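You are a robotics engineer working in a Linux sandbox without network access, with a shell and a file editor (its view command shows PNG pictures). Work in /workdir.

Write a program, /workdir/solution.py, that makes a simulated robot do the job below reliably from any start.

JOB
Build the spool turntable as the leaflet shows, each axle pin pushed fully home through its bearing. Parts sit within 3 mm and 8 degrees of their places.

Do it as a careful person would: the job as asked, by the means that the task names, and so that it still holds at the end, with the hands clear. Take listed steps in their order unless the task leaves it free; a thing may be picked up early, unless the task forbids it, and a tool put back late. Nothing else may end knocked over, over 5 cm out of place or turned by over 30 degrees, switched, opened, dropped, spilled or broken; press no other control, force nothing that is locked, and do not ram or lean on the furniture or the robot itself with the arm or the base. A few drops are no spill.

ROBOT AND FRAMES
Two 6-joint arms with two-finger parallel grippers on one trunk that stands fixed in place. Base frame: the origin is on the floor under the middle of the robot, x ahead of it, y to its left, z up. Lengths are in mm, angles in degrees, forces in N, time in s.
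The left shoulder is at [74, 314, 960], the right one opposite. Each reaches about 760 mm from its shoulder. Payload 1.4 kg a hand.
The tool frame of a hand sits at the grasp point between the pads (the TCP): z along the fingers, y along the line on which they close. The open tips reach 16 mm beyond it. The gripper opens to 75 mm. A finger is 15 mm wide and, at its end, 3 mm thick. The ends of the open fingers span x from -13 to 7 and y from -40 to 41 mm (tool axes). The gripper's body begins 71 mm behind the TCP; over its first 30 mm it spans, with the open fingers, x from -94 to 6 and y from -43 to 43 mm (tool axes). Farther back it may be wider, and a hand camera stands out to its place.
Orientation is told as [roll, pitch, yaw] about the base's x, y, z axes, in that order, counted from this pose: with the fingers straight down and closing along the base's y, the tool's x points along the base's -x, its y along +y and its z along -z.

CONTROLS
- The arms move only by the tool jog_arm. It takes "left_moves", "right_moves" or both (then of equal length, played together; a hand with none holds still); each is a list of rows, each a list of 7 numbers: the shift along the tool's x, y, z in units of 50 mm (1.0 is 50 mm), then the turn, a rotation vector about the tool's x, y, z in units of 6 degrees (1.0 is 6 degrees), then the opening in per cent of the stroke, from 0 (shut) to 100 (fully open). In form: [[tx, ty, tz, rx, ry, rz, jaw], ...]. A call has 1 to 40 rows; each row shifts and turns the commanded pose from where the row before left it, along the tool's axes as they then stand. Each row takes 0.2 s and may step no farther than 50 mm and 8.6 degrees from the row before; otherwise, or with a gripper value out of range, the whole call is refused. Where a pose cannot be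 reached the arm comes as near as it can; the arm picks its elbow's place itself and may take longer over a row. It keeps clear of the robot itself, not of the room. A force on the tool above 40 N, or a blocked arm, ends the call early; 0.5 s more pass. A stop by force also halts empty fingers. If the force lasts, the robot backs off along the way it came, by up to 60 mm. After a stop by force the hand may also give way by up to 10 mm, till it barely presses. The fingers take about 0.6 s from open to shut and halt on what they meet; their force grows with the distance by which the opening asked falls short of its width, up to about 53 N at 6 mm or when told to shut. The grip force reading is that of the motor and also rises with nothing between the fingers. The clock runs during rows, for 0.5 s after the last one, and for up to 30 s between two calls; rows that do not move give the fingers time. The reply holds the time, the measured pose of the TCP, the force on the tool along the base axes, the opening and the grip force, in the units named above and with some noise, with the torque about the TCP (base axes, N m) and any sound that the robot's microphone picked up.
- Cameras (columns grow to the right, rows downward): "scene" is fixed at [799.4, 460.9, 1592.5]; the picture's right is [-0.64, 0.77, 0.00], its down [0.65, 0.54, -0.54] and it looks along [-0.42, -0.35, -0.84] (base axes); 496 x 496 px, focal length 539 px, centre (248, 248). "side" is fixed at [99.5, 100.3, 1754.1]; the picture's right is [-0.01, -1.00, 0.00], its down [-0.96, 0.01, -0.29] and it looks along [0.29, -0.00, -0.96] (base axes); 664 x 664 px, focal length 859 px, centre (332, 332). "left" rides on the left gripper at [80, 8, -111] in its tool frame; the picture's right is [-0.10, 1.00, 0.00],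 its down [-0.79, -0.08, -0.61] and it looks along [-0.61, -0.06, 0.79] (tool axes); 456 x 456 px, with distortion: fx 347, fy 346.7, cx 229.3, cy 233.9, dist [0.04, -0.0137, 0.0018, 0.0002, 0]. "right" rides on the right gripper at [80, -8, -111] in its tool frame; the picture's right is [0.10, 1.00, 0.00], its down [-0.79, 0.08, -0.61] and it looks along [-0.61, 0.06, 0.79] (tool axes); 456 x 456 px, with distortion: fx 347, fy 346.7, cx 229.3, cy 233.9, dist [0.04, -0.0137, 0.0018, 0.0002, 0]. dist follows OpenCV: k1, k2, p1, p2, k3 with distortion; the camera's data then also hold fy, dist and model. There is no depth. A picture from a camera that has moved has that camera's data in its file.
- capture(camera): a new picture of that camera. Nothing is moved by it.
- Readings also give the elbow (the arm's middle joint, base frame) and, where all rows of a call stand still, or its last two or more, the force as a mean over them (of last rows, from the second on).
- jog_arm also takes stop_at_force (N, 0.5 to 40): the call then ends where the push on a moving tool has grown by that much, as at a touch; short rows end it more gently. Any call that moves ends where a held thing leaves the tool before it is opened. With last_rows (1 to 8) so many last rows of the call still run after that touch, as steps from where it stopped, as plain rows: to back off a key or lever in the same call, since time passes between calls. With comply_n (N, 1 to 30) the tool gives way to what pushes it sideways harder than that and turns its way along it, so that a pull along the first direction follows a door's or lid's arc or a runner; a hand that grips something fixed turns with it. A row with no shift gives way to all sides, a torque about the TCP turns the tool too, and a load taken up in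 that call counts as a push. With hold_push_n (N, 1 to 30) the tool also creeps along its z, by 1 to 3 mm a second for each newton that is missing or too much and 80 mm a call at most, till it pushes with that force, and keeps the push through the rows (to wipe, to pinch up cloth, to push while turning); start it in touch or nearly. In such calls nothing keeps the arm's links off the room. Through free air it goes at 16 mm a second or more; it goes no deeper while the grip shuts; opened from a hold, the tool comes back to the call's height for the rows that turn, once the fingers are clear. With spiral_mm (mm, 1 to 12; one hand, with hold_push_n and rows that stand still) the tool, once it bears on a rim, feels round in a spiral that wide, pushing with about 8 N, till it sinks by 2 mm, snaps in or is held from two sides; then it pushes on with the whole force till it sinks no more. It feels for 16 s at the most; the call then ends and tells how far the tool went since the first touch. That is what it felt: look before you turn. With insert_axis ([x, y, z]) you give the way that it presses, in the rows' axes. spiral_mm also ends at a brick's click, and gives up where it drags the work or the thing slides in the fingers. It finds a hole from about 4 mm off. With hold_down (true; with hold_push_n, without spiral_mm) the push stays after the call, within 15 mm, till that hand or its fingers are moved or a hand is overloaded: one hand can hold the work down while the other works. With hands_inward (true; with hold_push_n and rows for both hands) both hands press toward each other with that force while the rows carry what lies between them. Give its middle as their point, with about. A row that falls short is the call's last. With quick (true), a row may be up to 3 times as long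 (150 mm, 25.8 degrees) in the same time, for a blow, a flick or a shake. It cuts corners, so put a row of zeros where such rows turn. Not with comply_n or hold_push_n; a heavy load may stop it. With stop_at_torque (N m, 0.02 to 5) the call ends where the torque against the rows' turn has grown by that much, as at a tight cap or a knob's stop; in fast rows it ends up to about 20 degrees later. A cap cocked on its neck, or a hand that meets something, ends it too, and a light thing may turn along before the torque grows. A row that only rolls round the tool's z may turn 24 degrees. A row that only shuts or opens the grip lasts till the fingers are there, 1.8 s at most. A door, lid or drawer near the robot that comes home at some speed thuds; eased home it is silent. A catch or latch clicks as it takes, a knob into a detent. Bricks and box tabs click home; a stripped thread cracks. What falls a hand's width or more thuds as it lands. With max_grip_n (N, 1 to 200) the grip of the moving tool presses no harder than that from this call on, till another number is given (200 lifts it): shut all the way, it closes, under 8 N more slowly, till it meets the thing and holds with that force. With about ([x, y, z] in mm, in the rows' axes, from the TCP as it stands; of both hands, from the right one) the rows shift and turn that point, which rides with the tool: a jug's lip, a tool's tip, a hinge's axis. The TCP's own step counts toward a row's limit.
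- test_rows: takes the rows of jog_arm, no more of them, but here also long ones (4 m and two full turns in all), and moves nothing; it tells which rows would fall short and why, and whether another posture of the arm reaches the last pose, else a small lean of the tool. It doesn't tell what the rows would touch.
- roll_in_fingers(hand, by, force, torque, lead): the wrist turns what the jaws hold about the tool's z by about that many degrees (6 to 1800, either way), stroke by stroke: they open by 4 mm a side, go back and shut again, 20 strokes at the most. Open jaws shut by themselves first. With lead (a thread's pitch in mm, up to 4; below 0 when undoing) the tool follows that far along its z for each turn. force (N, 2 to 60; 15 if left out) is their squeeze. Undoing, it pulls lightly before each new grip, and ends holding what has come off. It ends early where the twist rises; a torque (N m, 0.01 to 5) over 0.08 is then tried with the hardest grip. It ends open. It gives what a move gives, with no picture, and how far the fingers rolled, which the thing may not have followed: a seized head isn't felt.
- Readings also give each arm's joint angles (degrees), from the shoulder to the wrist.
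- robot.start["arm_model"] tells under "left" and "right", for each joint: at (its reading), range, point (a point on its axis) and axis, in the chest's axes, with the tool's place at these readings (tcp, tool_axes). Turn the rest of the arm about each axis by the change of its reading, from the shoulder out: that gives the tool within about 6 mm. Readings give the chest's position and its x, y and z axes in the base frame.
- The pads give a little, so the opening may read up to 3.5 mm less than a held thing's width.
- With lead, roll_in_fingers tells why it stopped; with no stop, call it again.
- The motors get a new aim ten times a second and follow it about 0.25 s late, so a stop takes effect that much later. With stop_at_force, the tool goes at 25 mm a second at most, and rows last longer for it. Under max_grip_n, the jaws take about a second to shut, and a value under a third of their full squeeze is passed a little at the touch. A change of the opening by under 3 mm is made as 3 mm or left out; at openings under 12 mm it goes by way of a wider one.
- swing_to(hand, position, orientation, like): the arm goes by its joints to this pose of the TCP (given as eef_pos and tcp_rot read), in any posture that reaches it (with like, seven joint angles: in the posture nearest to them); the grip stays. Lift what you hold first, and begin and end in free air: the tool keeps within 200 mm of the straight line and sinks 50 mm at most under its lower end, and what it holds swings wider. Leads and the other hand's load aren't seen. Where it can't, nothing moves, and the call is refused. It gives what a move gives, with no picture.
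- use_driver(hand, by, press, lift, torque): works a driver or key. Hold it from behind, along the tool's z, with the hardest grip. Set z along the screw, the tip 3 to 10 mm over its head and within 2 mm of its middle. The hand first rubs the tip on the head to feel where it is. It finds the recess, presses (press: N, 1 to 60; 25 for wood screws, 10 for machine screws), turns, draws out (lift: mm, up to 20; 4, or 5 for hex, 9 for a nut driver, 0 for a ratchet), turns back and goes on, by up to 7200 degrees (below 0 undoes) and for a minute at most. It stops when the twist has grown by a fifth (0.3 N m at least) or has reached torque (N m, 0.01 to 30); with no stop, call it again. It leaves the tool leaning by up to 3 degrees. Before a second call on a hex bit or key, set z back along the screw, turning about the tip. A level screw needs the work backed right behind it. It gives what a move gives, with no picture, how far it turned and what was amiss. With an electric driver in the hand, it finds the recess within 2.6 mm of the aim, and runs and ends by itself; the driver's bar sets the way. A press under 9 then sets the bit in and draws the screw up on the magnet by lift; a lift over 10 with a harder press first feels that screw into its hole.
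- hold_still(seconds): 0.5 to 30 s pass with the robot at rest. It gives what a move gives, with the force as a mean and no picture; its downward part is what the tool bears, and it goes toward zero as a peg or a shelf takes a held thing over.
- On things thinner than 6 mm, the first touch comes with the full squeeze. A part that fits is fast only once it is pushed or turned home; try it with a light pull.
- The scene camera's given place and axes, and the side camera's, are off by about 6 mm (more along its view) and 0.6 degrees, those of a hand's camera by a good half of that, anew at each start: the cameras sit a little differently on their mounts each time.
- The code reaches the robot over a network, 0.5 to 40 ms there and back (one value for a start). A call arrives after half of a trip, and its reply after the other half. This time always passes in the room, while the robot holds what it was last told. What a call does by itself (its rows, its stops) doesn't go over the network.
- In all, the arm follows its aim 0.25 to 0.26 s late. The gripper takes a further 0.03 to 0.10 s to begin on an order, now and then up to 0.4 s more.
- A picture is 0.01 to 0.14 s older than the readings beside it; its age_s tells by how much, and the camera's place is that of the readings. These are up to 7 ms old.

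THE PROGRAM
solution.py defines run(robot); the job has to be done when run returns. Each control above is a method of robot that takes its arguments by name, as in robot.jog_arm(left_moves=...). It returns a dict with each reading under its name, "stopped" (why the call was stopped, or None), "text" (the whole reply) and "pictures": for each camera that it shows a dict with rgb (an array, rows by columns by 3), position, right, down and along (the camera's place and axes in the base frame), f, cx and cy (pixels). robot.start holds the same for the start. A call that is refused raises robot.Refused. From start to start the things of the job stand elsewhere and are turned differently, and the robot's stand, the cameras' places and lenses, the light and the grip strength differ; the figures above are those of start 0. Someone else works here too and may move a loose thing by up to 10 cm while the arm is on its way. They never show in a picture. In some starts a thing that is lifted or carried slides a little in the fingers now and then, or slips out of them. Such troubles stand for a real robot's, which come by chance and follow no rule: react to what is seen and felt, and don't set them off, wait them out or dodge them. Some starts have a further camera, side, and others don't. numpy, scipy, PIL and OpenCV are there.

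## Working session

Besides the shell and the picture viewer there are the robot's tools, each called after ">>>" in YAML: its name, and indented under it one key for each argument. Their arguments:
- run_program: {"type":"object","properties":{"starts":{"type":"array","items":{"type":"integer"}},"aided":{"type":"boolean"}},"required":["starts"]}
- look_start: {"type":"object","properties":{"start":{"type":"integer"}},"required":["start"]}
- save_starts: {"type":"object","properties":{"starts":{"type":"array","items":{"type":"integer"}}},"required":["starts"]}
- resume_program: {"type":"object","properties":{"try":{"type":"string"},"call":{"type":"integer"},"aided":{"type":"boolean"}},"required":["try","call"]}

Start 0 reads:
clock: 0.0
left_eef_pos: [220.7, 504.6, 989.5]
left_tcp_rot: [0.6, 0.2, 0.6]
left_wrist_force: [-0.3, -0.3, -0.1]
left_moment: [0.03, 0.0, -0.01]
left_gripper_width: 74.9
left_gripper_force: 0.0
left_joint angles: [-44.7, 3.6, 0.0, 98.8, 77.4, 90.6, -44.1]
left_elbow: [85.9, 326.0, 1222.9]
right_eef_pos: [268.8, -38.2, 944.7]
right_tcp_rot: [0.0, -0.2, 1.1]
right_wrist_force: [0.5, 0.2, -0.4]
right_moment: [0.02, 0.0, 0.01]
right_gripper_width: 74.9
right_gripper_force: 0.1
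right_joint angles: [46.2, 20.6, 0.0, 88.2, 71.1, 90.2, 45.1]
right_elbow: [137.9, -219.0, 1207.0]
chest position: [-0.0, -0.0, 960.0]
chest axes: [[1.0, 0.0, 0.0], [0.0, 1.0, 0.0], [0.0, 0.0, 1.0]]
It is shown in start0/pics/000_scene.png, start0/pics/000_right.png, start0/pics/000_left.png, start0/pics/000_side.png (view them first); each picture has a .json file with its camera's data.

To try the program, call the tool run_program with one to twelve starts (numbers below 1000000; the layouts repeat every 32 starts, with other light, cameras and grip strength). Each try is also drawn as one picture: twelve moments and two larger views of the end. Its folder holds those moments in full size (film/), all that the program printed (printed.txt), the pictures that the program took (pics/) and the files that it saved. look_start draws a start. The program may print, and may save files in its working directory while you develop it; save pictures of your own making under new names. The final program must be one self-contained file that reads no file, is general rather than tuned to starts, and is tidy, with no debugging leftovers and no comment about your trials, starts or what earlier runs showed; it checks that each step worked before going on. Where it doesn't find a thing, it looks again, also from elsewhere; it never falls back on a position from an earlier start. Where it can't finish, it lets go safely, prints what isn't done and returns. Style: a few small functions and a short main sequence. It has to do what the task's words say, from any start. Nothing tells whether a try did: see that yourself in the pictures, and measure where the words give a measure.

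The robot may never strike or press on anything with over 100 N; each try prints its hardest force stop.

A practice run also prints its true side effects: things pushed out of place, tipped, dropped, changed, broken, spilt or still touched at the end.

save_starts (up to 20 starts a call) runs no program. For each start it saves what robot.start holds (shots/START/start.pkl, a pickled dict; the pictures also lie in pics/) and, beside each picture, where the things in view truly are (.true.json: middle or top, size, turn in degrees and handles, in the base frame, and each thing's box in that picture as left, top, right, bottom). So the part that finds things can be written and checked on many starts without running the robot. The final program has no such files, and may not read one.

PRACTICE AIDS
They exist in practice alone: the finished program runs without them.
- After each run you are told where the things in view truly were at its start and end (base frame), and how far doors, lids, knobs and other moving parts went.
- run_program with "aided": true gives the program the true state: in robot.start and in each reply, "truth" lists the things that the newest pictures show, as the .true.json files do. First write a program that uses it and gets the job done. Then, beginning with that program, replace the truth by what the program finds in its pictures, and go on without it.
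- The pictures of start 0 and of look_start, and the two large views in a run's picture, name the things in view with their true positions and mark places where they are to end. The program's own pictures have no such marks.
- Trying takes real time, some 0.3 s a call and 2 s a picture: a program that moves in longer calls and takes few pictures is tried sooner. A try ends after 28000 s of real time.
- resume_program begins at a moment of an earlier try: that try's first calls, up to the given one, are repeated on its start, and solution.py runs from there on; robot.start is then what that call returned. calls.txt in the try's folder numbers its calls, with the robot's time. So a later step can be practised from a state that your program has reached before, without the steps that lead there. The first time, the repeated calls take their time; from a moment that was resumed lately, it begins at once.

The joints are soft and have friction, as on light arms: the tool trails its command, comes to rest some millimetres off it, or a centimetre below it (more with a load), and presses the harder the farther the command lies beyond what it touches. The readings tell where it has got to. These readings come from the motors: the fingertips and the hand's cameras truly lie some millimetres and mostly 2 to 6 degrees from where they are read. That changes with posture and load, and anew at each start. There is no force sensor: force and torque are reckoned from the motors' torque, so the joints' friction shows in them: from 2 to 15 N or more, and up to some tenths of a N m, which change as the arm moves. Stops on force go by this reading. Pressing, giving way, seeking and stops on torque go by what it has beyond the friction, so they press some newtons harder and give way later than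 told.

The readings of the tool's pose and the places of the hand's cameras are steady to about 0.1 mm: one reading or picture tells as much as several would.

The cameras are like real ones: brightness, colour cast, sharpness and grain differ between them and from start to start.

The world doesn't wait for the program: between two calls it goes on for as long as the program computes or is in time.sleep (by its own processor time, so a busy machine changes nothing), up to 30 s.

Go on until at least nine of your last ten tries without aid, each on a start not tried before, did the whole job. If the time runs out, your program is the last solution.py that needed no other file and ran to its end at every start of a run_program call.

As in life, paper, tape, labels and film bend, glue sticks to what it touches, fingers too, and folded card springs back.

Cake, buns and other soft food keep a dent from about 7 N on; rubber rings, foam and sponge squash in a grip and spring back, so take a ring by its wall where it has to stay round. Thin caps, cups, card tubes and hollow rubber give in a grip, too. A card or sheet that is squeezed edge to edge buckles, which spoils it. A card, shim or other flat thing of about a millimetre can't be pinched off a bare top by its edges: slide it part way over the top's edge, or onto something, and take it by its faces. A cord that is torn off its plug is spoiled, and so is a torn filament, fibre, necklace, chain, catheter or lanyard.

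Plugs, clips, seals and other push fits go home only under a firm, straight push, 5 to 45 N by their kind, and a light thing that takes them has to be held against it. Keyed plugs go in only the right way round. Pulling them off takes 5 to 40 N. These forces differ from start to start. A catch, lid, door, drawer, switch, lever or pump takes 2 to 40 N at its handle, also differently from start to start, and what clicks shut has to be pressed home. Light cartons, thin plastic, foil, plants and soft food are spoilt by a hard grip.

```bash
cd /workdir; ls -laR . | head -50; cat start0/pics/*.json; nproc; free -g; python3 -V
```

```text
.:
total 16
drwxr-xr-x  4 agent agent 4096 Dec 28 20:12 .
drwxr-xr-x 22 root  root  4096 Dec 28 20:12 ..
drwxr-xr-x  2 agent agent 4096 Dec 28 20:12 pics
drwxr-xr-x  3 agent agent 4096 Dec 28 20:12 start0

./pics:
total 8
drwxr-xr-x 2 agent agent 4096 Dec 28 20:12 .
drwxr-xr-x 4 agent agent 4096 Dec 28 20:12 ..

./start0:
total 12
drwxr-xr-x 3 agent agent 4096 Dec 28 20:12 .
drwxr-xr-x 4 agent agent 4096 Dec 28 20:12 ..
drwxr-xr-x 2 agent agent 4096 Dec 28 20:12 pics

./start0/pics:
total 1592
drwxr-xr-x 2 agent agent   4096 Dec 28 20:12 .
drwxr-xr-x 3 agent agent   4096 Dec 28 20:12 ..
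-rw-r--r-- 1 agent agent    273 Jan  1  1970 000_left.json
-rw-r--r-- 1 agent agent 279377 Jan  1  1970 000_left.png
-rw-r--r-- 1 agent agent    273 Jan  1  1970 000_right.json
-rw-r--r-- 1 agent agent 282922 Jan  1  1970 000_right.png
-rw-r--r-- 1 agent agent    195 Jan  1  1970 000_scene.json
-rw-r--r-- 1 agent agent 395265 Jan  1  1970 000_scene.png
-rw-r--r-- 1 agent agent    192 Jan  1  1970 000_side.json
-rw-r--r-- 1 agent agent 635472 Jan  1  1970 000_side.png
{"position": [141.0, 511.0, 1101.5], "right": [0.0852, 0.9963, 0.0106], "down": [0.7904, -0.0741, 0.6082], "along": [0.6066, -0.0436, -0.7938], "f": 347.0, "cx": 229.3, "cy": 233.9, "fy": 346.7, "dist": [0.04, -0.0137, 0.0018, 0.0002, 0], "model": "radial", "age_s": 0.033}{"position": [188.1, -46.1, 1054.8], "right": [-0.1173, 0.9931, -0.0009], "down": [0.7829, 0.0931, 0.6152], "along": [0.6111, 0.0715, -0.7884], "f": 347.0, "cx": 229.3, "cy": 233.9, "fy": 346.7, "dist": [0.04, -0.0137, 0.0018, 0.0002, 0], "model": "radial", "age_s": 0.021}{"position": [799.4, 460.9, 1592.5], "right": [-0.6399, 0.7685, 0.0], "down": [0.646, 0.5378, -0.5417], "along": [-0.4163, -0.3466, -0.8405], "f": 538.8, "cx": 248.0, "cy": 248.0, "age_s": 0.027}{"position": [99.5, 100.3, 1754.1], "right": [-0.0073, -1.0, 0.0], "down": [-0.956, 0.0069, -0.2932], "along": [0.2932, -0.0021, -0.9561], "f": 859.2, "cx": 332.0, "cy": 332.0, "age_s": 0.024}2
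               total        used        free      shared  buff/cache   available
Mem:               3           0           3           0           0           3
Swap:              0           0           0
Python 3.13.15
```

View /workdir/start0/pics/000_scene.png

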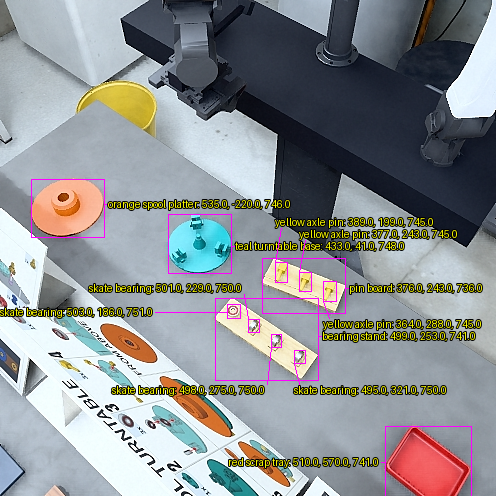

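View /workdir/start0/pics/000_side.png

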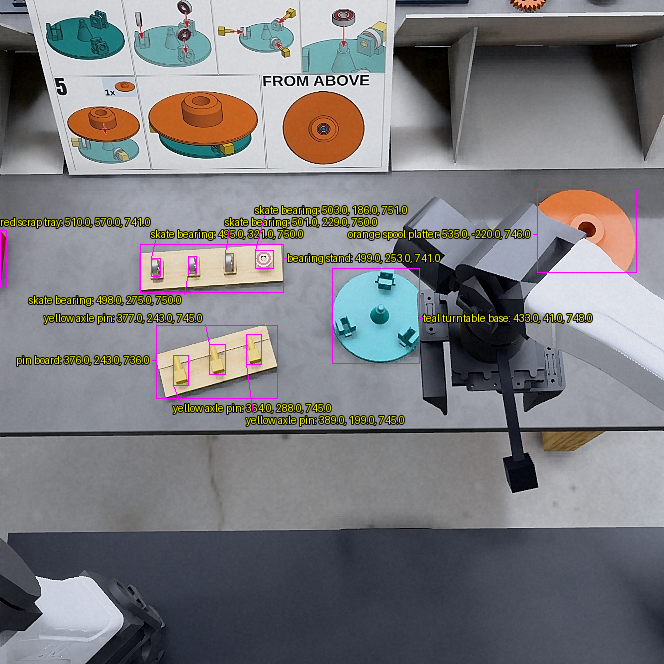

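View /workdir/start0/pics/000_right.png

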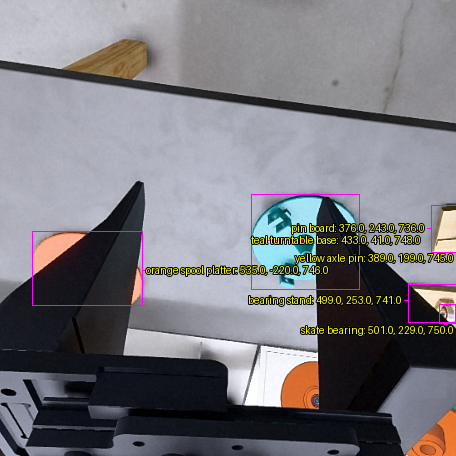

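View /workdir/start0/pics/000_left.png

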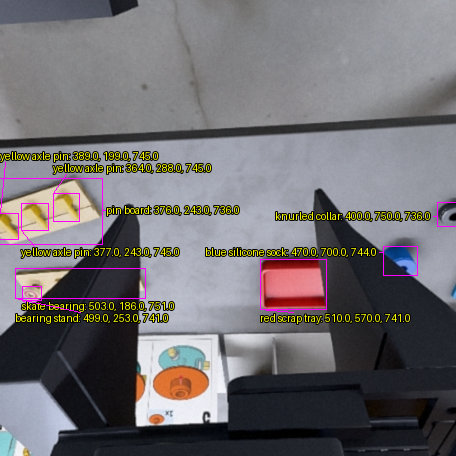

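>>> save_starts:
  starts: [0,1,2,3,4,5,6,7,8,9,10,11,12,13,14,15]

```text
shots/0: start.pkl, pics/000_scene.true.json, pics/000_right.true.json, pics/000_left.true.json, pics/000_side.true.json
shots/1: start.pkl, pics/000_scene.true.json, pics/000_right.true.json, pics/000_left.true.json, pics/000_side.true.json
shots/2: start.pkl, pics/000_scene.true.json, pics/000_right.true.json, pics/000_left.true.json, pics/000_side.true.json
shots/3: start.pkl, pics/000_scene.true.json, pics/000_right.true.json, pics/000_left.true.json, pics/000_side.true.json
shots/4: start.pkl, pics/000_scene.true.json, pics/000_right.true.json, pics/000_left.true.json, pics/000_side.true.json
shots/5: start.pkl, pics/000_scene.true.json, pics/000_right.true.json, pics/000_left.true.json, pics/000_side.true.json
shots/6: start.pkl, pics/000_scene.true.json, pics/000_right.true.json, pics/000_left.true.json, pics/000_side.true.json
shots/7: start.pkl, pics/000_scene.true.json, pics/000_right.true.json, pics/000_left.true.json, pics/000_side.true.json
shots/8: start.pkl, pics/000_scene.true.json, pics/000_right.true.json, pics/000_left.true.json, pics/000_side.true.json
shots/9: start.pkl, pics/000_scene.true.json, pics/000_right.true.json, pics/000_left.true.json, pics/000_side.true.json
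shots/10: start.pkl, pics/000_scene.true.json, pics/000_right.true.json, pics/000_left.true.json, pics/000_side.true.json
shots/11: start.pkl, pics/000_scene.true.json, pics/000_right.true.json, pics/000_left.true.json, pics/000_side.true.json
shots/12: start.pkl, pics/000_scene.true.json, pics/000_right.true.json, pics/000_left.true.json, pics/000_side.true.json
shots/13: start.pkl, pics/000_scene.true.json, pics/000_right.true.json, pics/000_left.true.json, pics/000_side.true.json
shots/14: start.pkl, pics/000_scene.true.json, pics/000_right.true.json, pics/000_left.true.json, pics/000_side.true.json
shots/15: start.pkl, pics/000_scene.true.json, pics/000_right.true.json, pics/000_left.true.json, pics/000_side.true.json
```

>>> look_start:
  start: 1

```text
clock: 0.0
left_eef_pos: [313.9, 537.1, 945.5]
left_tcp_rot: [0.4, -0.2, 0.6]
left_wrist_force: [0.7, -0.5, 0.3]
left_moment: [-0.02, 0.01, 0.02]
left_gripper_width: 75.0
left_gripper_force: 0.0
left_joint angles: [-38.5, 24.0, 0.0, 83.2, 72.4, 90.2, -37.9]
left_elbow: [160.0, 379.1, 1201.0]
right_eef_pos: [319.1, -90.2, 968.7]
right_tcp_rot: [0.4, 0.3, 0.8]
right_wrist_force: [-0.5, -0.4, -0.5]
right_moment: [0.02, -0.01, -0.02]
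right_gripper_width: 75.0
right_gripper_force: 0.0
right_joint angles: [34.6, 21.5, 0.0, 81.6, 76.9, 89.5, 33.8]
right_elbow: [156.2, -234.0, 1205.9]
chest position: [0.0, 0.1, 960.0]
chest axes: [[1.0, 0.0, 0.0], [0.0, 1.0, 0.0], [0.0, 0.0, 1.0]]
pictures: runs/002_start1/pics/000_scene.png, runs/002_start1/pics/000_right.png, runs/002_start1/pics/000_left.png, runs/002_start1/pics/000_side.png
```

```bash
cd /workdir; ls shots/0 shots/0/pics; cat shots/0/pics/000_scene.true.json; echo; python3 -c "
import pickle,pprint
s=pickle.load(open('shots/0/start.pkl','rb'))
for k,v in s.items():
    if k=='pictures':
        for c,p in v.items(): print(c,{a:(b.shape if a=='rgb' else b) for a,b in p.items()})
    else: print(k); pprint.pprint(v,width=200)
"; for i in $(seq 0 15); do ls shots/$i/pics | grep -c side; done; pip list 2>/dev/null
```

```text
shots/0:
pics
start.pkl

shots/0/pics:
000_left.json
000_left.png
000_left.true.json
000_right.json
000_right.png
000_right.true.json
000_scene.json
000_scene.png
000_scene.true.json
000_side.json
000_side.png
000_side.true.json
{"time_s": 0.0, "things": [{"name": "teal turntable base", "centre": [433.0, 41.0, 748.0], "size": [120.0, 120.0, 37.0], "yaw": 139.0, "tilt": 0, "foot_top_z": [730.0, 767.0], "box": [168, 214, 231, 273]}, {"name": "skate bearing", "centre": [495.0, 321.0, 750.0], "size": [22.0, 22.0, 7.0], "yaw": -142.0, "tilt": 90, "foot_top_z": [739.0, 761.0], "box": [294, 350, 305, 363]}, {"name": "yellow axle pin", "centre": [364.0, 288.0, 745.0], "size": [14.0, 14.0, 35.0], "yaw": -74.0, "tilt": 90, "foot_top_z": [738.0, 752.0], "box": [323, 281, 336, 301]}, {"name": "skate bearing", "centre": [498.0, 275.0, 750.0], "size": [22.0, 22.0, 7.0], "yaw": -143.0, "tilt": 90, "foot_top_z": [739.0, 761.0], "box": [271, 334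, 281, 347]}, {"name": "yellow axle pin", "centre": [377.0, 243.0, 745.0], "size": [14.0, 14.0, 35.0], "yaw": -74.0, "tilt": 90, "foot_top_z": [738.0, 752.0], "box": [299, 272, 311, 291]}, {"name": "skate bearing", "centre": [501.0, 229.0, 750.0], "size": [22.0, 22.0, 7.0], "yaw": -143.0, "tilt": 90, "foot_top_z": [739.0, 761.0], "box": [248, 319, 259, 332]}, {"name": "yellow axle pin", "centre": [389.0, 199.0, 745.0], "size": [14.0, 14.0, 35.0], "yaw": -74.0, "tilt": 90, "foot_top_z": [738.0, 752.0], "box": [275, 262, 287, 282]}, {"name": "skate bearing", "centre": [503.0, 186.0, 751.0], "size": [22.0, 22.0, 7.0], "yaw": -87.0, "tilt": 0, "foot_top_z": [748.0, 755.0], "box": [227, 304, 240, 318]}, {"name": "orange spool platter", "centre": [535.0, -220.0, 746.0], "size": [140.0, 140.0, 33.0], "yaw": 80.0, "tilt": 0, "foot_top_z": [730.0, 763.0], "box": [31, 179, 104, 237]}, {"name": "pin board", "centre": [376.0, 243.0, 736.0], "size": [140.0, 56.0, 11.0], "yaw": -74.0, "tilt": 0, "foot_top_z": [730.0, 741.0], "box": [262, 258, 345, 313]}, {"name": "red scrap tray", "centre": [510.0, 570.0, 741.0], "size": [100.0, 80.0, 22.0], "yaw": -90.0, "tilt": 0, "foot_top_z": [730.0, 752.0], "box": [385, 426, 471, 496]}, {"name": "knurled collar", "centre": [400.0, 750.0, 736.0], "size": [28.0, 28.0, 13.0], "yaw": -90.0, "tilt": 0, "foot_top_z": [730.0, 743.0]}, {"name": "blue silicone sock", "centre": [470.0, 700.0, 744.0], "size": [36.0, 36.0, 29.0], "yaw": -90.0, "tilt": 0, "foot_top_z": [730.0, 759.0]}, {"name": "bearing stand", "centre": [499.0, 253.0, 741.0], "size": [180.0, 50.0, 23.0], "yaw": -87.0, "tilt": 0, "foot_top_z": [730.0, 753.0], "box": [215, 298, 318, 380]}]}
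stopped
None
text
('clock: 0.0\n'
 'left_eef_pos: [220.7, 504.6, 989.5]\n'
 'left_tcp_rot: [0.6, 0.2, 0.6]\n'
 'left_wrist_force: [-0.3, -0.3, -0.1]\n'
 'left_moment: [0.03, 0.0, -0.01]\n'
 'left_gripper_width: 74.9\n'
 'left_gripper_force: 0.0\n'
 'left_joint angles: [-44.7, 3.6, 0.0, 98.8, 77.4, 90.6, -44.1]\n'
 'left_elbow: [85.9, 326.0, 1222.9]\n'
 'right_eef_pos: [268.8, -38.2, 944.7]\n'
 'right_tcp_rot: [0.0, -0.2, 1.1]\n'
 'right_wrist_force: [0.5, 0.2, -0.4]\n'
 'right_moment: [0.02, 0.0, 0.01]\n'
 'right_gripper_width: 74.9\n'
 'right_gripper_force: 0.1\n'
 'right_joint angles: [46.2, 20.6, 0.0, 88.2, 71.1, 90.2, 45.1]\n'
 'right_elbow: [137.9, -219.0, 1207.0]\n'
 'chest position: [-0.0, -0.0, 960.0]\n'
 'chest axes: [[1.0, 0.0, 0.0], [0.0, 1.0, 0.0], [0.0, 0.0, 1.0]]')
clock
0.0
left_eef_pos
[220.7, 504.6, 989.5]
left_tcp_rot
[0.6, 0.2, 0.6]
left_wrist_force
[-0.3, -0.3, -0.1]
left_moment
[0.03, 0.0, -0.01]
left_gripper_width
74.9
left_gripper_force
0.0
left_joint angles
[-44.7, 3.6, 0.0, 98.8, 77.4, 90.6, -44.1]
left_elbow
[85.9, 326.0, 1222.9]
right_eef_pos
[268.8, -38.2, 944.7]
right_tcp_rot
[0.0, -0.2, 1.1]
right_wrist_force
[0.5, 0.2, -0.4]
right_moment
[0.02, 0.0, 0.01]
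right_gripper_width
74.9
right_gripper_force
0.1
right_joint angles
[46.2, 20.6, 0.0, 88.2, 71.1, 90.2, 45.1]
right_elbow
[137.9, -219.0, 1207.0]
chest position
[-0.0, -0.0, 960.0]
chest axes
[[1.0, 0.0, 0.0], [0.0, 1.0, 0.0], [0.0, 0.0, 1.0]]
scene {'position': array([ 799.4,  460.9, 1592.5]), 'right': array([-0.6399,  0.7685,  0.    ]), 'down': array([ 0.646 ,  0.5378, -0.5417]), 'along': array([-0.4163, -0.3466, -0.8405]), 'f': 538.8, 'cx': 248.0, 'cy': 248.0, 'age_s': 0.027, 'rgb': (496, 496, 3)}
right {'position': array([ 188.1,  -46.1, 1054.8]), 'right': array([-1.173e-01,  9.931e-01, -9.000e-04]), 'down': array([0.7829, 0.0931, 0.6152]), 'along': array([ 0.6111,  0.0715, -0.7884]), 'f': 347.0, 'cx': 229.3, 'cy': 233.9, 'fy': 346.7, 'dist': array([ 0.04  , -0.0137,  0.0018,  0.0002,  0.    ]), 'model': 'radial', 'age_s': 0.021, 'rgb': (456, 456, 3)}
left {'position': array([ 141. ,  511. , 1101.5]), 'right': array([0.0852, 0.9963, 0.0106]), 'down': array([ 0.7904, -0.0741,  0.6082]), 'along': array([ 0.6066, -0.0436, -0.7938]), 'f': 347.0, 'cx': 229.3, 'cy': 233.9, 'fy': 346.7, 'dist': array([ 0.04  , -0.0137,  0.0018,  0.0002,  0.    ]), 'model': 'radial', 'age_s': 0.033, 'rgb': (456, 456, 3)}
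side {'position': array([  99.5,  100.3, 1754.1]), 'right': array([-0.0073, -1.    ,  0.    ]), 'down': array([-0.956 ,  0.0069, -0.2932]), 'along': array([ 0.2932, -0.0021, -0.9561]), 'f': 859.2, 'cx': 332.0, 'cy': 332.0, 'age_s': 0.024, 'rgb': (664, 664, 3)}
arm_model
{'left': {'at': [-44.71, 3.56, 0.0, 98.78, 77.39, 90.59, -44.07],
          'axis': [[0.0, 0.0, -1.0], [-0.7035, 0.7107, 0.0], [0.0, 0.0, 0.0], [-0.7035, 0.7107, 0.0], [-0.7035, 0.7107, 0.0], [0.7107, 0.7035, 0.0047], [0.0039, -0.0107, 0.9999]],
          'point': [[60.0, 300.0, -40.9], [74.2, 314.1, 0.0], [74.2, 314.1, 0.0], [85.9, 325.6, 263.5], [265.1, 503.0, 269.7], [293.4, 531.0, 195.9], [265.2, 503.6, 160.4]],
          'range': [[-148.0, 173.0], [-88.0, 118.0], [0.0, 0.0], [2.0, 175.0], [-88.0, 88.0], [2.0, 178.0], [-118.0, 118.0]],
          'slides': [False, False, False, False, False, False, False],
          'tcp': [220.7, 504.5, 29.6],
          'tool_axes': [[-0.9999, -0.0111, 0.0038], [-0.0111, 0.9999, 0.0107], [-0.0039, 0.0107, -0.9999]]},
 'right': {'at': [46.2, 20.57, 0.0, 88.22, 71.08, 90.2, 45.13],
           'axis': [[0.0, 0.0, 1.0], [-0.7218, 0.6921, 0.0], [0.0, 0.0, 0.0], [-0.7218, 0.6921, 0.0], [-0.7218, 0.6921, 0.0], [-0.6921, -0.7218, -0.0024], [0.0042, -0.0007, -1.0]],
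           'point': [[60.0, -300.0, -40.9], [73.8, -285.5, 0.0], [73.8, -285.5, 0.0], [138.0, -218.6, 247.2], [311.9, -37.3, 225.1], [339.4, -8.6, 151.2], [312.2, -37.2, 115.8]],
           'range': [[-148.0, 173.0], [-88.0, 118.0], [0.0, 0.0], [2.0, 175.0], [-88.0, 88.0], [2.0, 178.0], [-118.0, 118.0]],
           'slides': [False, False, False, False, False, False, False],
           'tcp': [268.8, -38.1, -15.4],
           'tool_axes': [[-0.9998, -0.0188, -0.0042], [-0.0188, 0.9998, -0.0007], [0.0042, -0.0007, -1.0]]}}
3
3
3
3
3
3
3
3
3
3
3
3
3
3
3
3
```

```bash
cd /workdir; python3 -c "
from PIL import Image
ims=[Image.open(f'shots/{i}/pics/000_scene.png') for i in range(12)]
W=Image.new('RGB',(496*4,496*3))
for i,m in enumerate(ims): W.paste(m,(496*(i%4),496*(i//4)))
W.save('pics/scenes.png')
ims=[Image.open(f'shots/{i}/pics/000_side.png') for i in range(6)]
W=Image.new('RGB',(664*3,664*2))
for i,m in enumerate(ims): W.paste(m,(664*(i%3),664*(i//3)))
W.save('pics/sides.png')
"
```

```text
(no output)
```

View /workdir/pics/scenes.png

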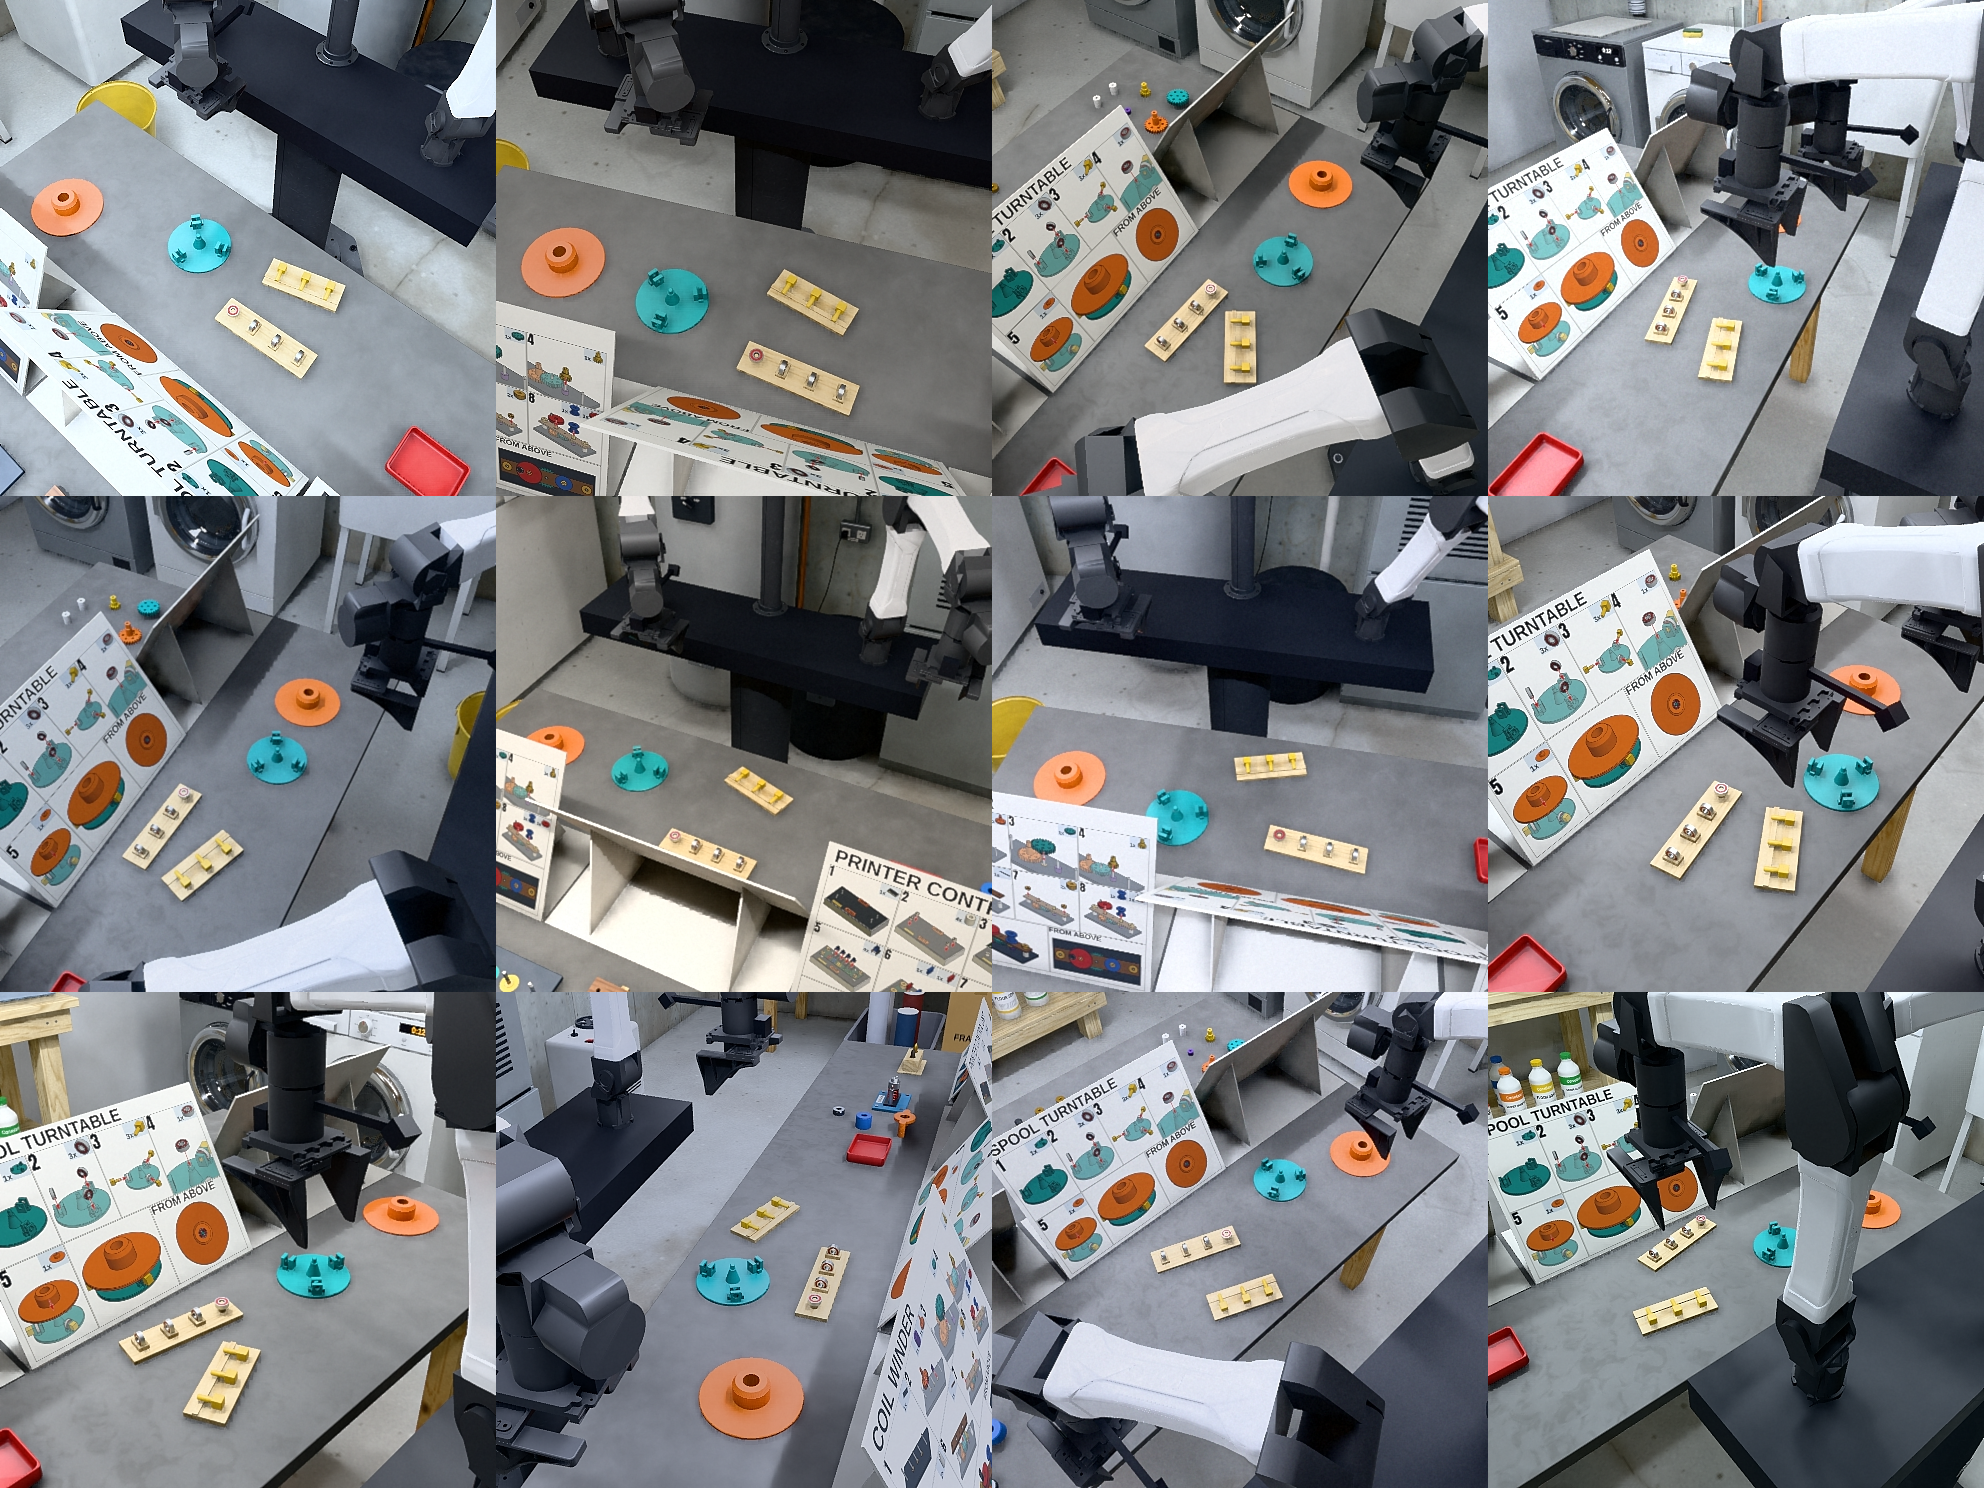

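View /workdir/pics/sides.png

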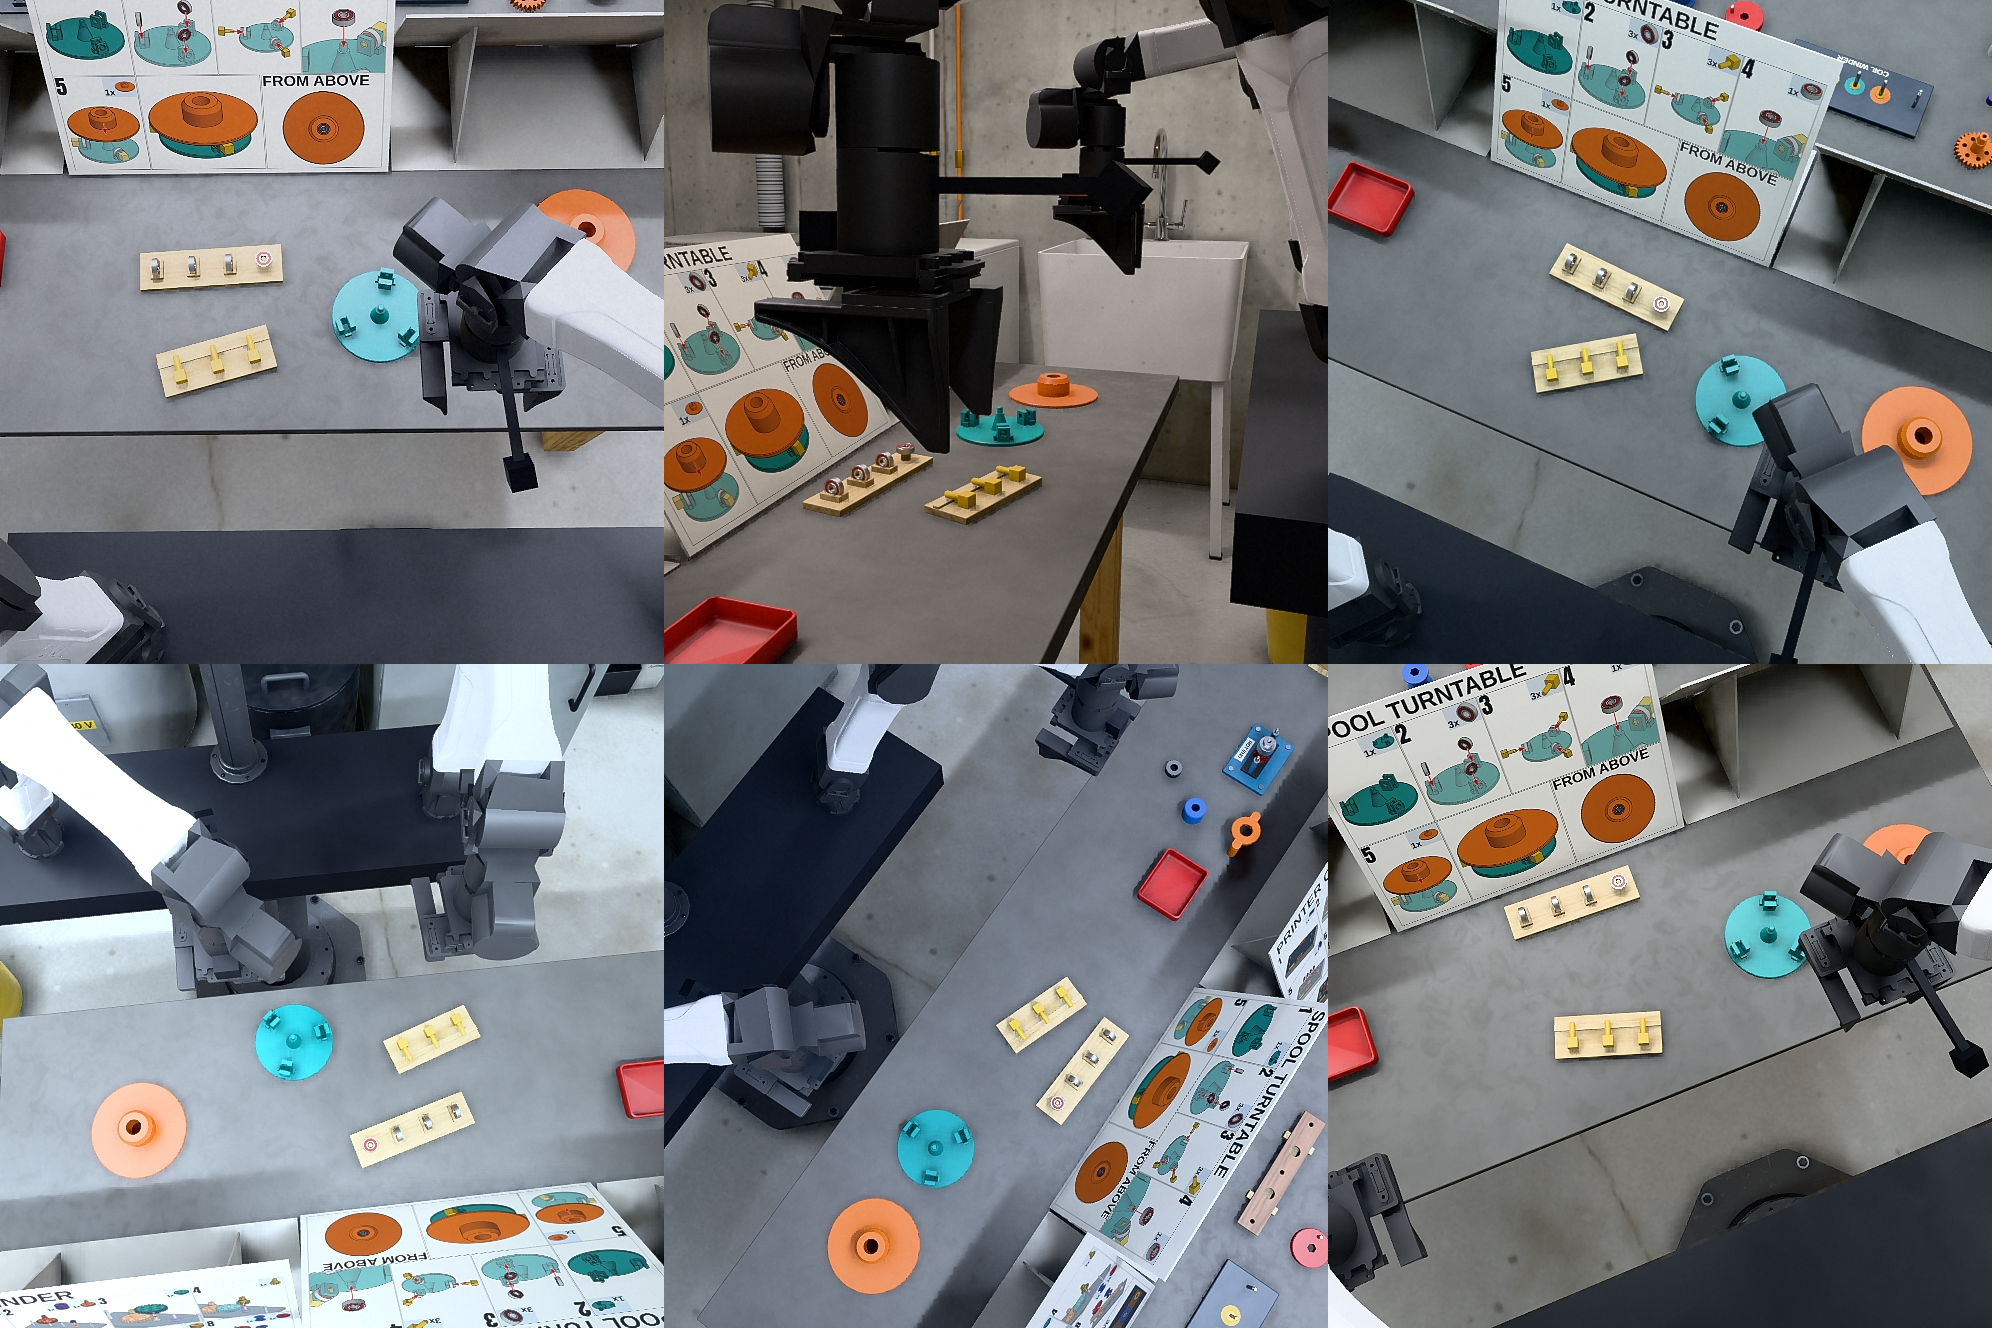

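>>> save_starts:
  starts: [16,17,18,19,20,21,22,23,24,25,26,27,28,29,30,31]

```text
shots/16: start.pkl, pics/000_scene.true.json, pics/000_right.true.json, pics/000_left.true.json, pics/000_side.true.json
shots/17: start.pkl, pics/000_scene.true.json, pics/000_right.true.json, pics/000_left.true.json, pics/000_side.true.json
shots/18: start.pkl, pics/000_scene.true.json, pics/000_right.true.json, pics/000_left.true.json, pics/000_side.true.json
shots/19: start.pkl, pics/000_scene.true.json, pics/000_right.true.json, pics/000_left.true.json, pics/000_side.true.json
shots/20: start.pkl, pics/000_scene.true.json, pics/000_right.true.json, pics/000_left.true.json, pics/000_side.true.json
shots/21: start.pkl, pics/000_scene.true.json, pics/000_right.true.json, pics/000_left.true.json, pics/000_side.true.json
shots/22: start.pkl, pics/000_scene.true.json, pics/000_right.true.json, pics/000_left.true.json, pics/000_side.true.json
shots/23: start.pkl, pics/000_scene.true.json, pics/000_right.true.json, pics/000_left.true.json, pics/000_side.true.json
shots/24: start.pkl, pics/000_scene.true.json, pics/000_right.true.json, pics/000_left.true.json, pics/000_side.true.json
shots/25: start.pkl, pics/000_scene.true.json, pics/000_right.true.json, pics/000_left.true.json, pics/000_side.true.json
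shots/26: start.pkl, pics/000_scene.true.json, pics/000_right.true.json, pics/000_left.true.json, pics/000_side.true.json
shots/27: start.pkl, pics/000_scene.true.json, pics/000_right.true.json, pics/000_left.true.json, pics/000_side.true.json
shots/28: start.pkl, pics/000_scene.true.json, pics/000_right.true.json, pics/000_left.true.json, pics/000_side.true.json
shots/29: start.pkl, pics/000_scene.true.json, pics/000_right.true.json, pics/000_left.true.json, pics/000_side.true.json
shots/30: start.pkl, pics/000_scene.true.json, pics/000_right.true.json, pics/000_left.true.json, pics/000_side.true.json
shots/31: start.pkl, pics/000_scene.true.json, pics/000_right.true.json, pics/000_left.true.json, pics/000_side.true.json
```

```bash
cd /workdir; cat > stats.py <<'E'
import json,glob,pickle,numpy as np
for i in range(32):
    T={}
    s=pickle.load(open(f'shots/{i}/start.pkl','rb'))
    for f in glob.glob(f'shots/{i}/pics/*.true.json'):
        for t in json.load(open(f))['things']:
            T[(t['name'],tuple(t['centre']))]=t
    def g(n): return [(tuple(int(x) for x in t['centre']),int(t['yaw'])) for k,t in T.items() if k[0]==n]
    print(i,'side' in s['pictures'],'base',g('teal turntable base'),'plat',g('orange spool platter'),'pb',g('pin board'),'bs',g('bearing stand'), s['left_eef_pos'],s['right_eef_pos'], s['chest position'])
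    if i<6: print('   ',g('skate bearing'),g('yellow axle pin'), {k[0] for k in T})
E
python3 stats.py; python3 -c "
import numpy, scipy, cv2, PIL; print(numpy.__version__, scipy.__version__, cv2.__version__, PIL.__version__)"; python3 -c "import matplotlib" ; python3 -c "import mujoco"; which gcc g++
```

```text
0 True base [((433, 41, 748), 139)] plat [((535, -220, 746), 80)] pb [((376, 243, 736), -74)] bs [((499, 253, 741), -87)] [220.7, 504.6, 989.5] [268.8, -38.2, 944.7] [-0.0, -0.0, 960.0]
    [((495, 321, 750), -142), ((498, 275, 750), -143), ((501, 229, 750), -143), ((503, 186, 751), -87)] [((364, 288, 745), -74), ((377, 243, 745), -74), ((389, 199, 745), -74)] {'pin board', 'skate bearing', 'bearing stand', 'red scrap tray', 'teal turntable base', 'knurled collar', 'yellow axle pin', 'orange spool platter', 'blue silicone sock'}
1 True base [((486, -54, 748), -96)] plat [((464, -256, 746), -81)] pb [((429, 167, 736), -107)] bs [((563, 172, 741), -99)] [313.9, 537.1, 945.5] [319.1, -90.2, 968.7] [0.0, 0.1, 960.0]
    [((573, 239, 750), -155), ((566, 194, 750), -155), ((560, 149, 750), -156), ((553, 105, 751), -99)] [((443, 211, 745), -107), ((429, 167, 745), -107), ((416, 123, 745), -107)] {'pin board', 'orange cooling duct', 'skate bearing', 'bearing stand', 'red scrap tray', 'teal turntable base', 'knurled collar', 'yellow axle pin', 'orange spool platter', 'blue silicone sock'}
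2 True base [((448, 42, 748), 71)] plat [((486, -182, 746), 137)] pb [((414, 246, 736), -57)] bs [] [264.7, 579.1, 945.8] [262.4, -63.5, 974.8] [0.1, 0.0, 960.0]
    [((532, 321, 750), -150), ((528, 275, 750), -150), ((525, 229, 750), -151), ((522, 185, 751), -94)] [((390, 284, 745), -57), ((415, 246, 745), -57), ((440, 208, 745), -57)] {'pin board', 'skate bearing', 'red scrap tray', 'teal turntable base', 'knurled collar', 'yellow axle pin', 'orange spool platter', 'blue silicone sock'}
3 True base [((378, 39, 748), 131)] plat [((486, -201, 746), 19)] pb [((397, 250, 736), -72)] bs [((530, 201, 741), -75)] [296.6, 260.8, 1000.7] [270.5, -14.3, 945.0] [0.1, 0.0, 960.0]
    [((512, 267, 750), -131), ((524, 222, 750), -131), ((536, 178, 750), -132), ((547, 135, 751), -75)] [((383, 294, 745), -72), ((398, 250, 745), -72), ((412, 207, 745), -72)] {'pin board', 'skate bearing', 'bearing stand', 'teal turntable base', 'yellow axle pin', 'orange spool platter'}
4 True base [((488, -52, 748), 88)] plat [((495, -223, 746), 99)] pb [((505, 217, 736), -110)] bs [] [298.8, 552.2, 946.8] [265.2, -55.5, 989.7] [0.1, -0.1, 959.9]
    [((613, 248, 750), -149), ((610, 202, 750), -150), ((607, 156, 750), -150), ((605, 112, 751), -93)] [((521, 260, 745), -110), ((505, 217, 745), -110), ((489, 173, 745), -110)] {'pin board', 'orange cooling duct', 'skate bearing', 'red scrap tray', 'knurled collar', 'teal turntable base', 'yellow axle pin', 'orange spool platter', 'blue silicone sock'}
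5 True base [((492, -71, 748), 126)] plat [((508, -286, 746), -157)] pb [((443, 181, 736), -108)] bs [] [256.4, 471.0, 964.9] [317.8, -92.2, 944.9] [-0.1, -0.0, 960.2]
    [((637, 228, 750), -147), ((635, 183, 750), -148), ((634, 137, 750), -148), ((633, 93, 751), -92)] [((458, 224, 745), -108), ((444, 181, 745), -108), ((429, 137, 745), -108)] {'pin board', 'skate bearing', 'red scrap tray', 'teal turntable base', 'knurled collar', 'yellow axle pin', 'orange spool platter', 'blue silicone sock'}
6 True base [((518, -22, 748), 18)] plat [((472, -254, 746), -52)] pb [((370, 133, 736), -73)] bs [((538, 241, 741), -95)] [317.5, 536.1, 946.9] [298.5, -148.1, 1000.7] [-0.1, -0.2, 960.1]
7 True base [((381, 85, 748), 161)] plat [((473, -134, 746), 61)] pb [((381, 253, 736), -60)] bs [((497, 298, 741), -80)] [350.6, 255.4, 944.1] [268.0, -27.9, 945.6] [-0.1, -0.0, 960.1]
8 True base [((510, 8, 748), 166)] plat [((520, -257, 746), 163)] pb [((436, 278, 736), -64)] bs [((555, 248, 741), -100)] [331.7, 216.0, 997.2] [261.4, -72.5, 997.8] [-0.1, -0.0, 960.1]
9 True base [((390, 62, 748), -154)] plat [((500, -159, 746), 149)] pb [((383, 251, 736), -108)] bs [((531, 107, 741), -88)] [289.8, 270.3, 988.3] [382.4, -438.0, 943.6] [0.0, -0.2, 960.0]
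10 True base [((575, -143, 748), -94)] plat [((502, -337, 746), -105)] pb [((417, 118, 736), -113)] bs [((565, 116, 741), -111)] [275.9, 443.3, 975.3] [377.9, -231.7, 944.5] [-0.0, 0.3, 960.0]
11 True base [((380, 62, 748), -110)] plat [((357, -172, 746), -117)] pb [((368, 327, 736), -102)] bs [((520, 220, 741), -78)] [287.2, 337.4, 1013.4] [268.8, 12.4, 945.0] [-0.0, 0.1, 960.0]
12 True base [((522, 68, 748), 89)] plat [((518, -133, 746), 143)] pb [((492, 283, 736), -96)] bs [((595, 250, 741), -100)] [328.3, 221.3, 990.6] [269.7, -8.0, 945.6] [-0.0, -0.0, 960.2]
13 True base [((449, -52, 748), -29)] plat [((495, -252, 746), 171)] pb [((372, 197, 736), -93)] bs [((557, 145, 741), -104)] [359.3, 161.6, 945.1] [261.6, -64.7, 978.1] [0.1, -0.1, 959.9]
14 True base [((386, -46, 748), -107)] plat [((487, -339, 746), -44)] pb [((351, 147, 736), -77)] bs [((526, 33, 741), -75)] [375.0, 189.8, 945.3] [387.6, -199.2, 944.4] [0.0, -0.1, 959.9]
15 True base [((537, 15, 748), 29)] plat [((555, -168, 746), 165)] pb [((466, 213, 736), -115)] bs [] [233.7, 494.8, 996.9] [316.4, -101.6, 968.1] [-0.1, 0.0, 960.1]
16 True base [((431, 129, 748), -114)] plat [((457, -101, 746), 4)] pb [((378, 388, 736), -81)] bs [] [186.7, 624.5, 945.1] [269.2, 1.8, 945.5] [-0.0, 0.0, 960.1]
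17 True base [((465, 146, 748), 110)] plat [((523, -93, 746), 27)] pb [((477, 343, 736), -90)] bs [((635, 215, 741), -112)] [302.9, 306.7, 1008.6] [269.4, -15.4, 945.2] [-0.1, 0.0, 960.1]
18 True base [((423, 21, 748), 99)] plat [((462, -200, 746), -156)] pb [((356, 240, 736), -92)] bs [((486, 257, 741), -87)] [342.7, 268.0, 966.0] [267.7, -45.9, 944.8] [-0.0, 0.0, 960.0]
19 True base [((344, 65, 748), 122)] plat [((370, -216, 746), 168)] pb [((300, 269, 736), -93)] bs [((509, 185, 741), -110)] [305.7, 249.3, 944.1] [268.4, -27.1, 945.3] [-0.0, -0.0, 960.0]
20 True base [((515, -32, 748), -64)] plat [((521, -234, 746), 80)] pb [((422, 293, 736), -57)] bs [] [227.5, 499.2, 1010.7] [319.5, -91.9, 944.9] [0.1, 0.0, 960.0]
21 True base [((538, 36, 748), -158)] plat [((529, -253, 746), -23)] pb [((476, 237, 736), -64)] bs [((666, 140, 741), -90)] [322.6, 229.0, 987.0] [357.4, -472.9, 944.6] [0.2, -0.0, 959.9]
22 True base [((493, -44, 748), -33)] plat [((528, -281, 746), -23)] pb [((470, 140, 736), -94)] bs [] [261.0, 469.8, 967.5] [314.1, -104.8, 980.7] [-0.0, 0.0, 960.1]
23 True base [((401, 114, 748), 158)] plat [((392, -134, 746), -65)] pb [((311, 324, 736), -109)] bs [((463, 344, 741), -68)] [276.9, 285.1, 990.4] [268.2, 33.5, 945.3] [0.0, 0.2, 960.0]
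24 True base [((418, 76, 748), -103)] plat [((453, -127, 746), -75)] pb [((428, 267, 736), -108)] bs [] [243.5, 596.1, 945.7] [270.7, -23.3, 984.5] [0.2, 0.2, 960.1]
25 True base [((501, 47, 748), 54)] plat [((494, -252, 746), 43)] pb [((439, 245, 736), -66)] bs [] [276.3, 573.8, 945.0] [322.1, -73.3, 945.6] [-0.0, -0.1, 960.0]
26 True base [((533, 36, 748), -61)] plat [((572, -215, 746), -58)] pb [((464, 299, 736), -76)] bs [] [218.9, 510.7, 995.8] [267.8, -33.2, 945.6] [0.1, -0.1, 960.0]
27 True base [((447, -74, 748), -106)] plat [((541, -279, 746), 70)] pb [((464, 165, 736), -76)] bs [] [258.9, 468.4, 974.9] [362.7, -152.3, 945.2] [-0.2, 0.1, 960.2]
28 True base [((532, -97, 748), -51)] plat [((476, -342, 746), -34)] pb [((462, 113, 736), -88)] bs [] [272.3, 448.4, 984.7] [282.1, -178.2, 1012.4] [-0.0, -0.0, 960.0]
29 True base [((503, 59, 748), -11)] plat [((422, -161, 746), -30)] pb [((402, 237, 736), -112)] bs [((527, 304, 741), -74)] [261.2, 585.2, 947.1] [264.6, -58.9, 995.1] [0.1, -0.0, 960.1]
30 True base [((497, 52, 748), 167)] plat [((515, -203, 746), 105)] pb [((355, 196, 736), -101)] bs [((515, 289, 741), -73)] [339.8, 246.9, 998.3] [267.3, -36.1, 945.4] [-0.0, -0.0, 960.0]
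31 True base [((444, -24, 748), 31)] plat [((477, -243, 746), -126)] pb [((424, 168, 736), -60)] bs [((571, 210, 741), -88)] [338.6, 203.0, 971.3] [309.9, -118.5, 944.9] [0.1, -0.1, 959.9]
2.3.5 1.16.1 4.12.0 12.3.0Traceback (most recent call last):
  File "<string>", line 1, in <module>
    import matplotlib
ModuleNotFoundError: No module named 'matplotlib'
which: no gcc in (/usr/local/sbin:/usr/local/bin:/usr/sbin:/usr/bin:/sbin:/bin)
which: no g++ in (/usr/local/sbin:/usr/local/bin:/usr/sbin:/usr/bin:/sbin:/bin)
```

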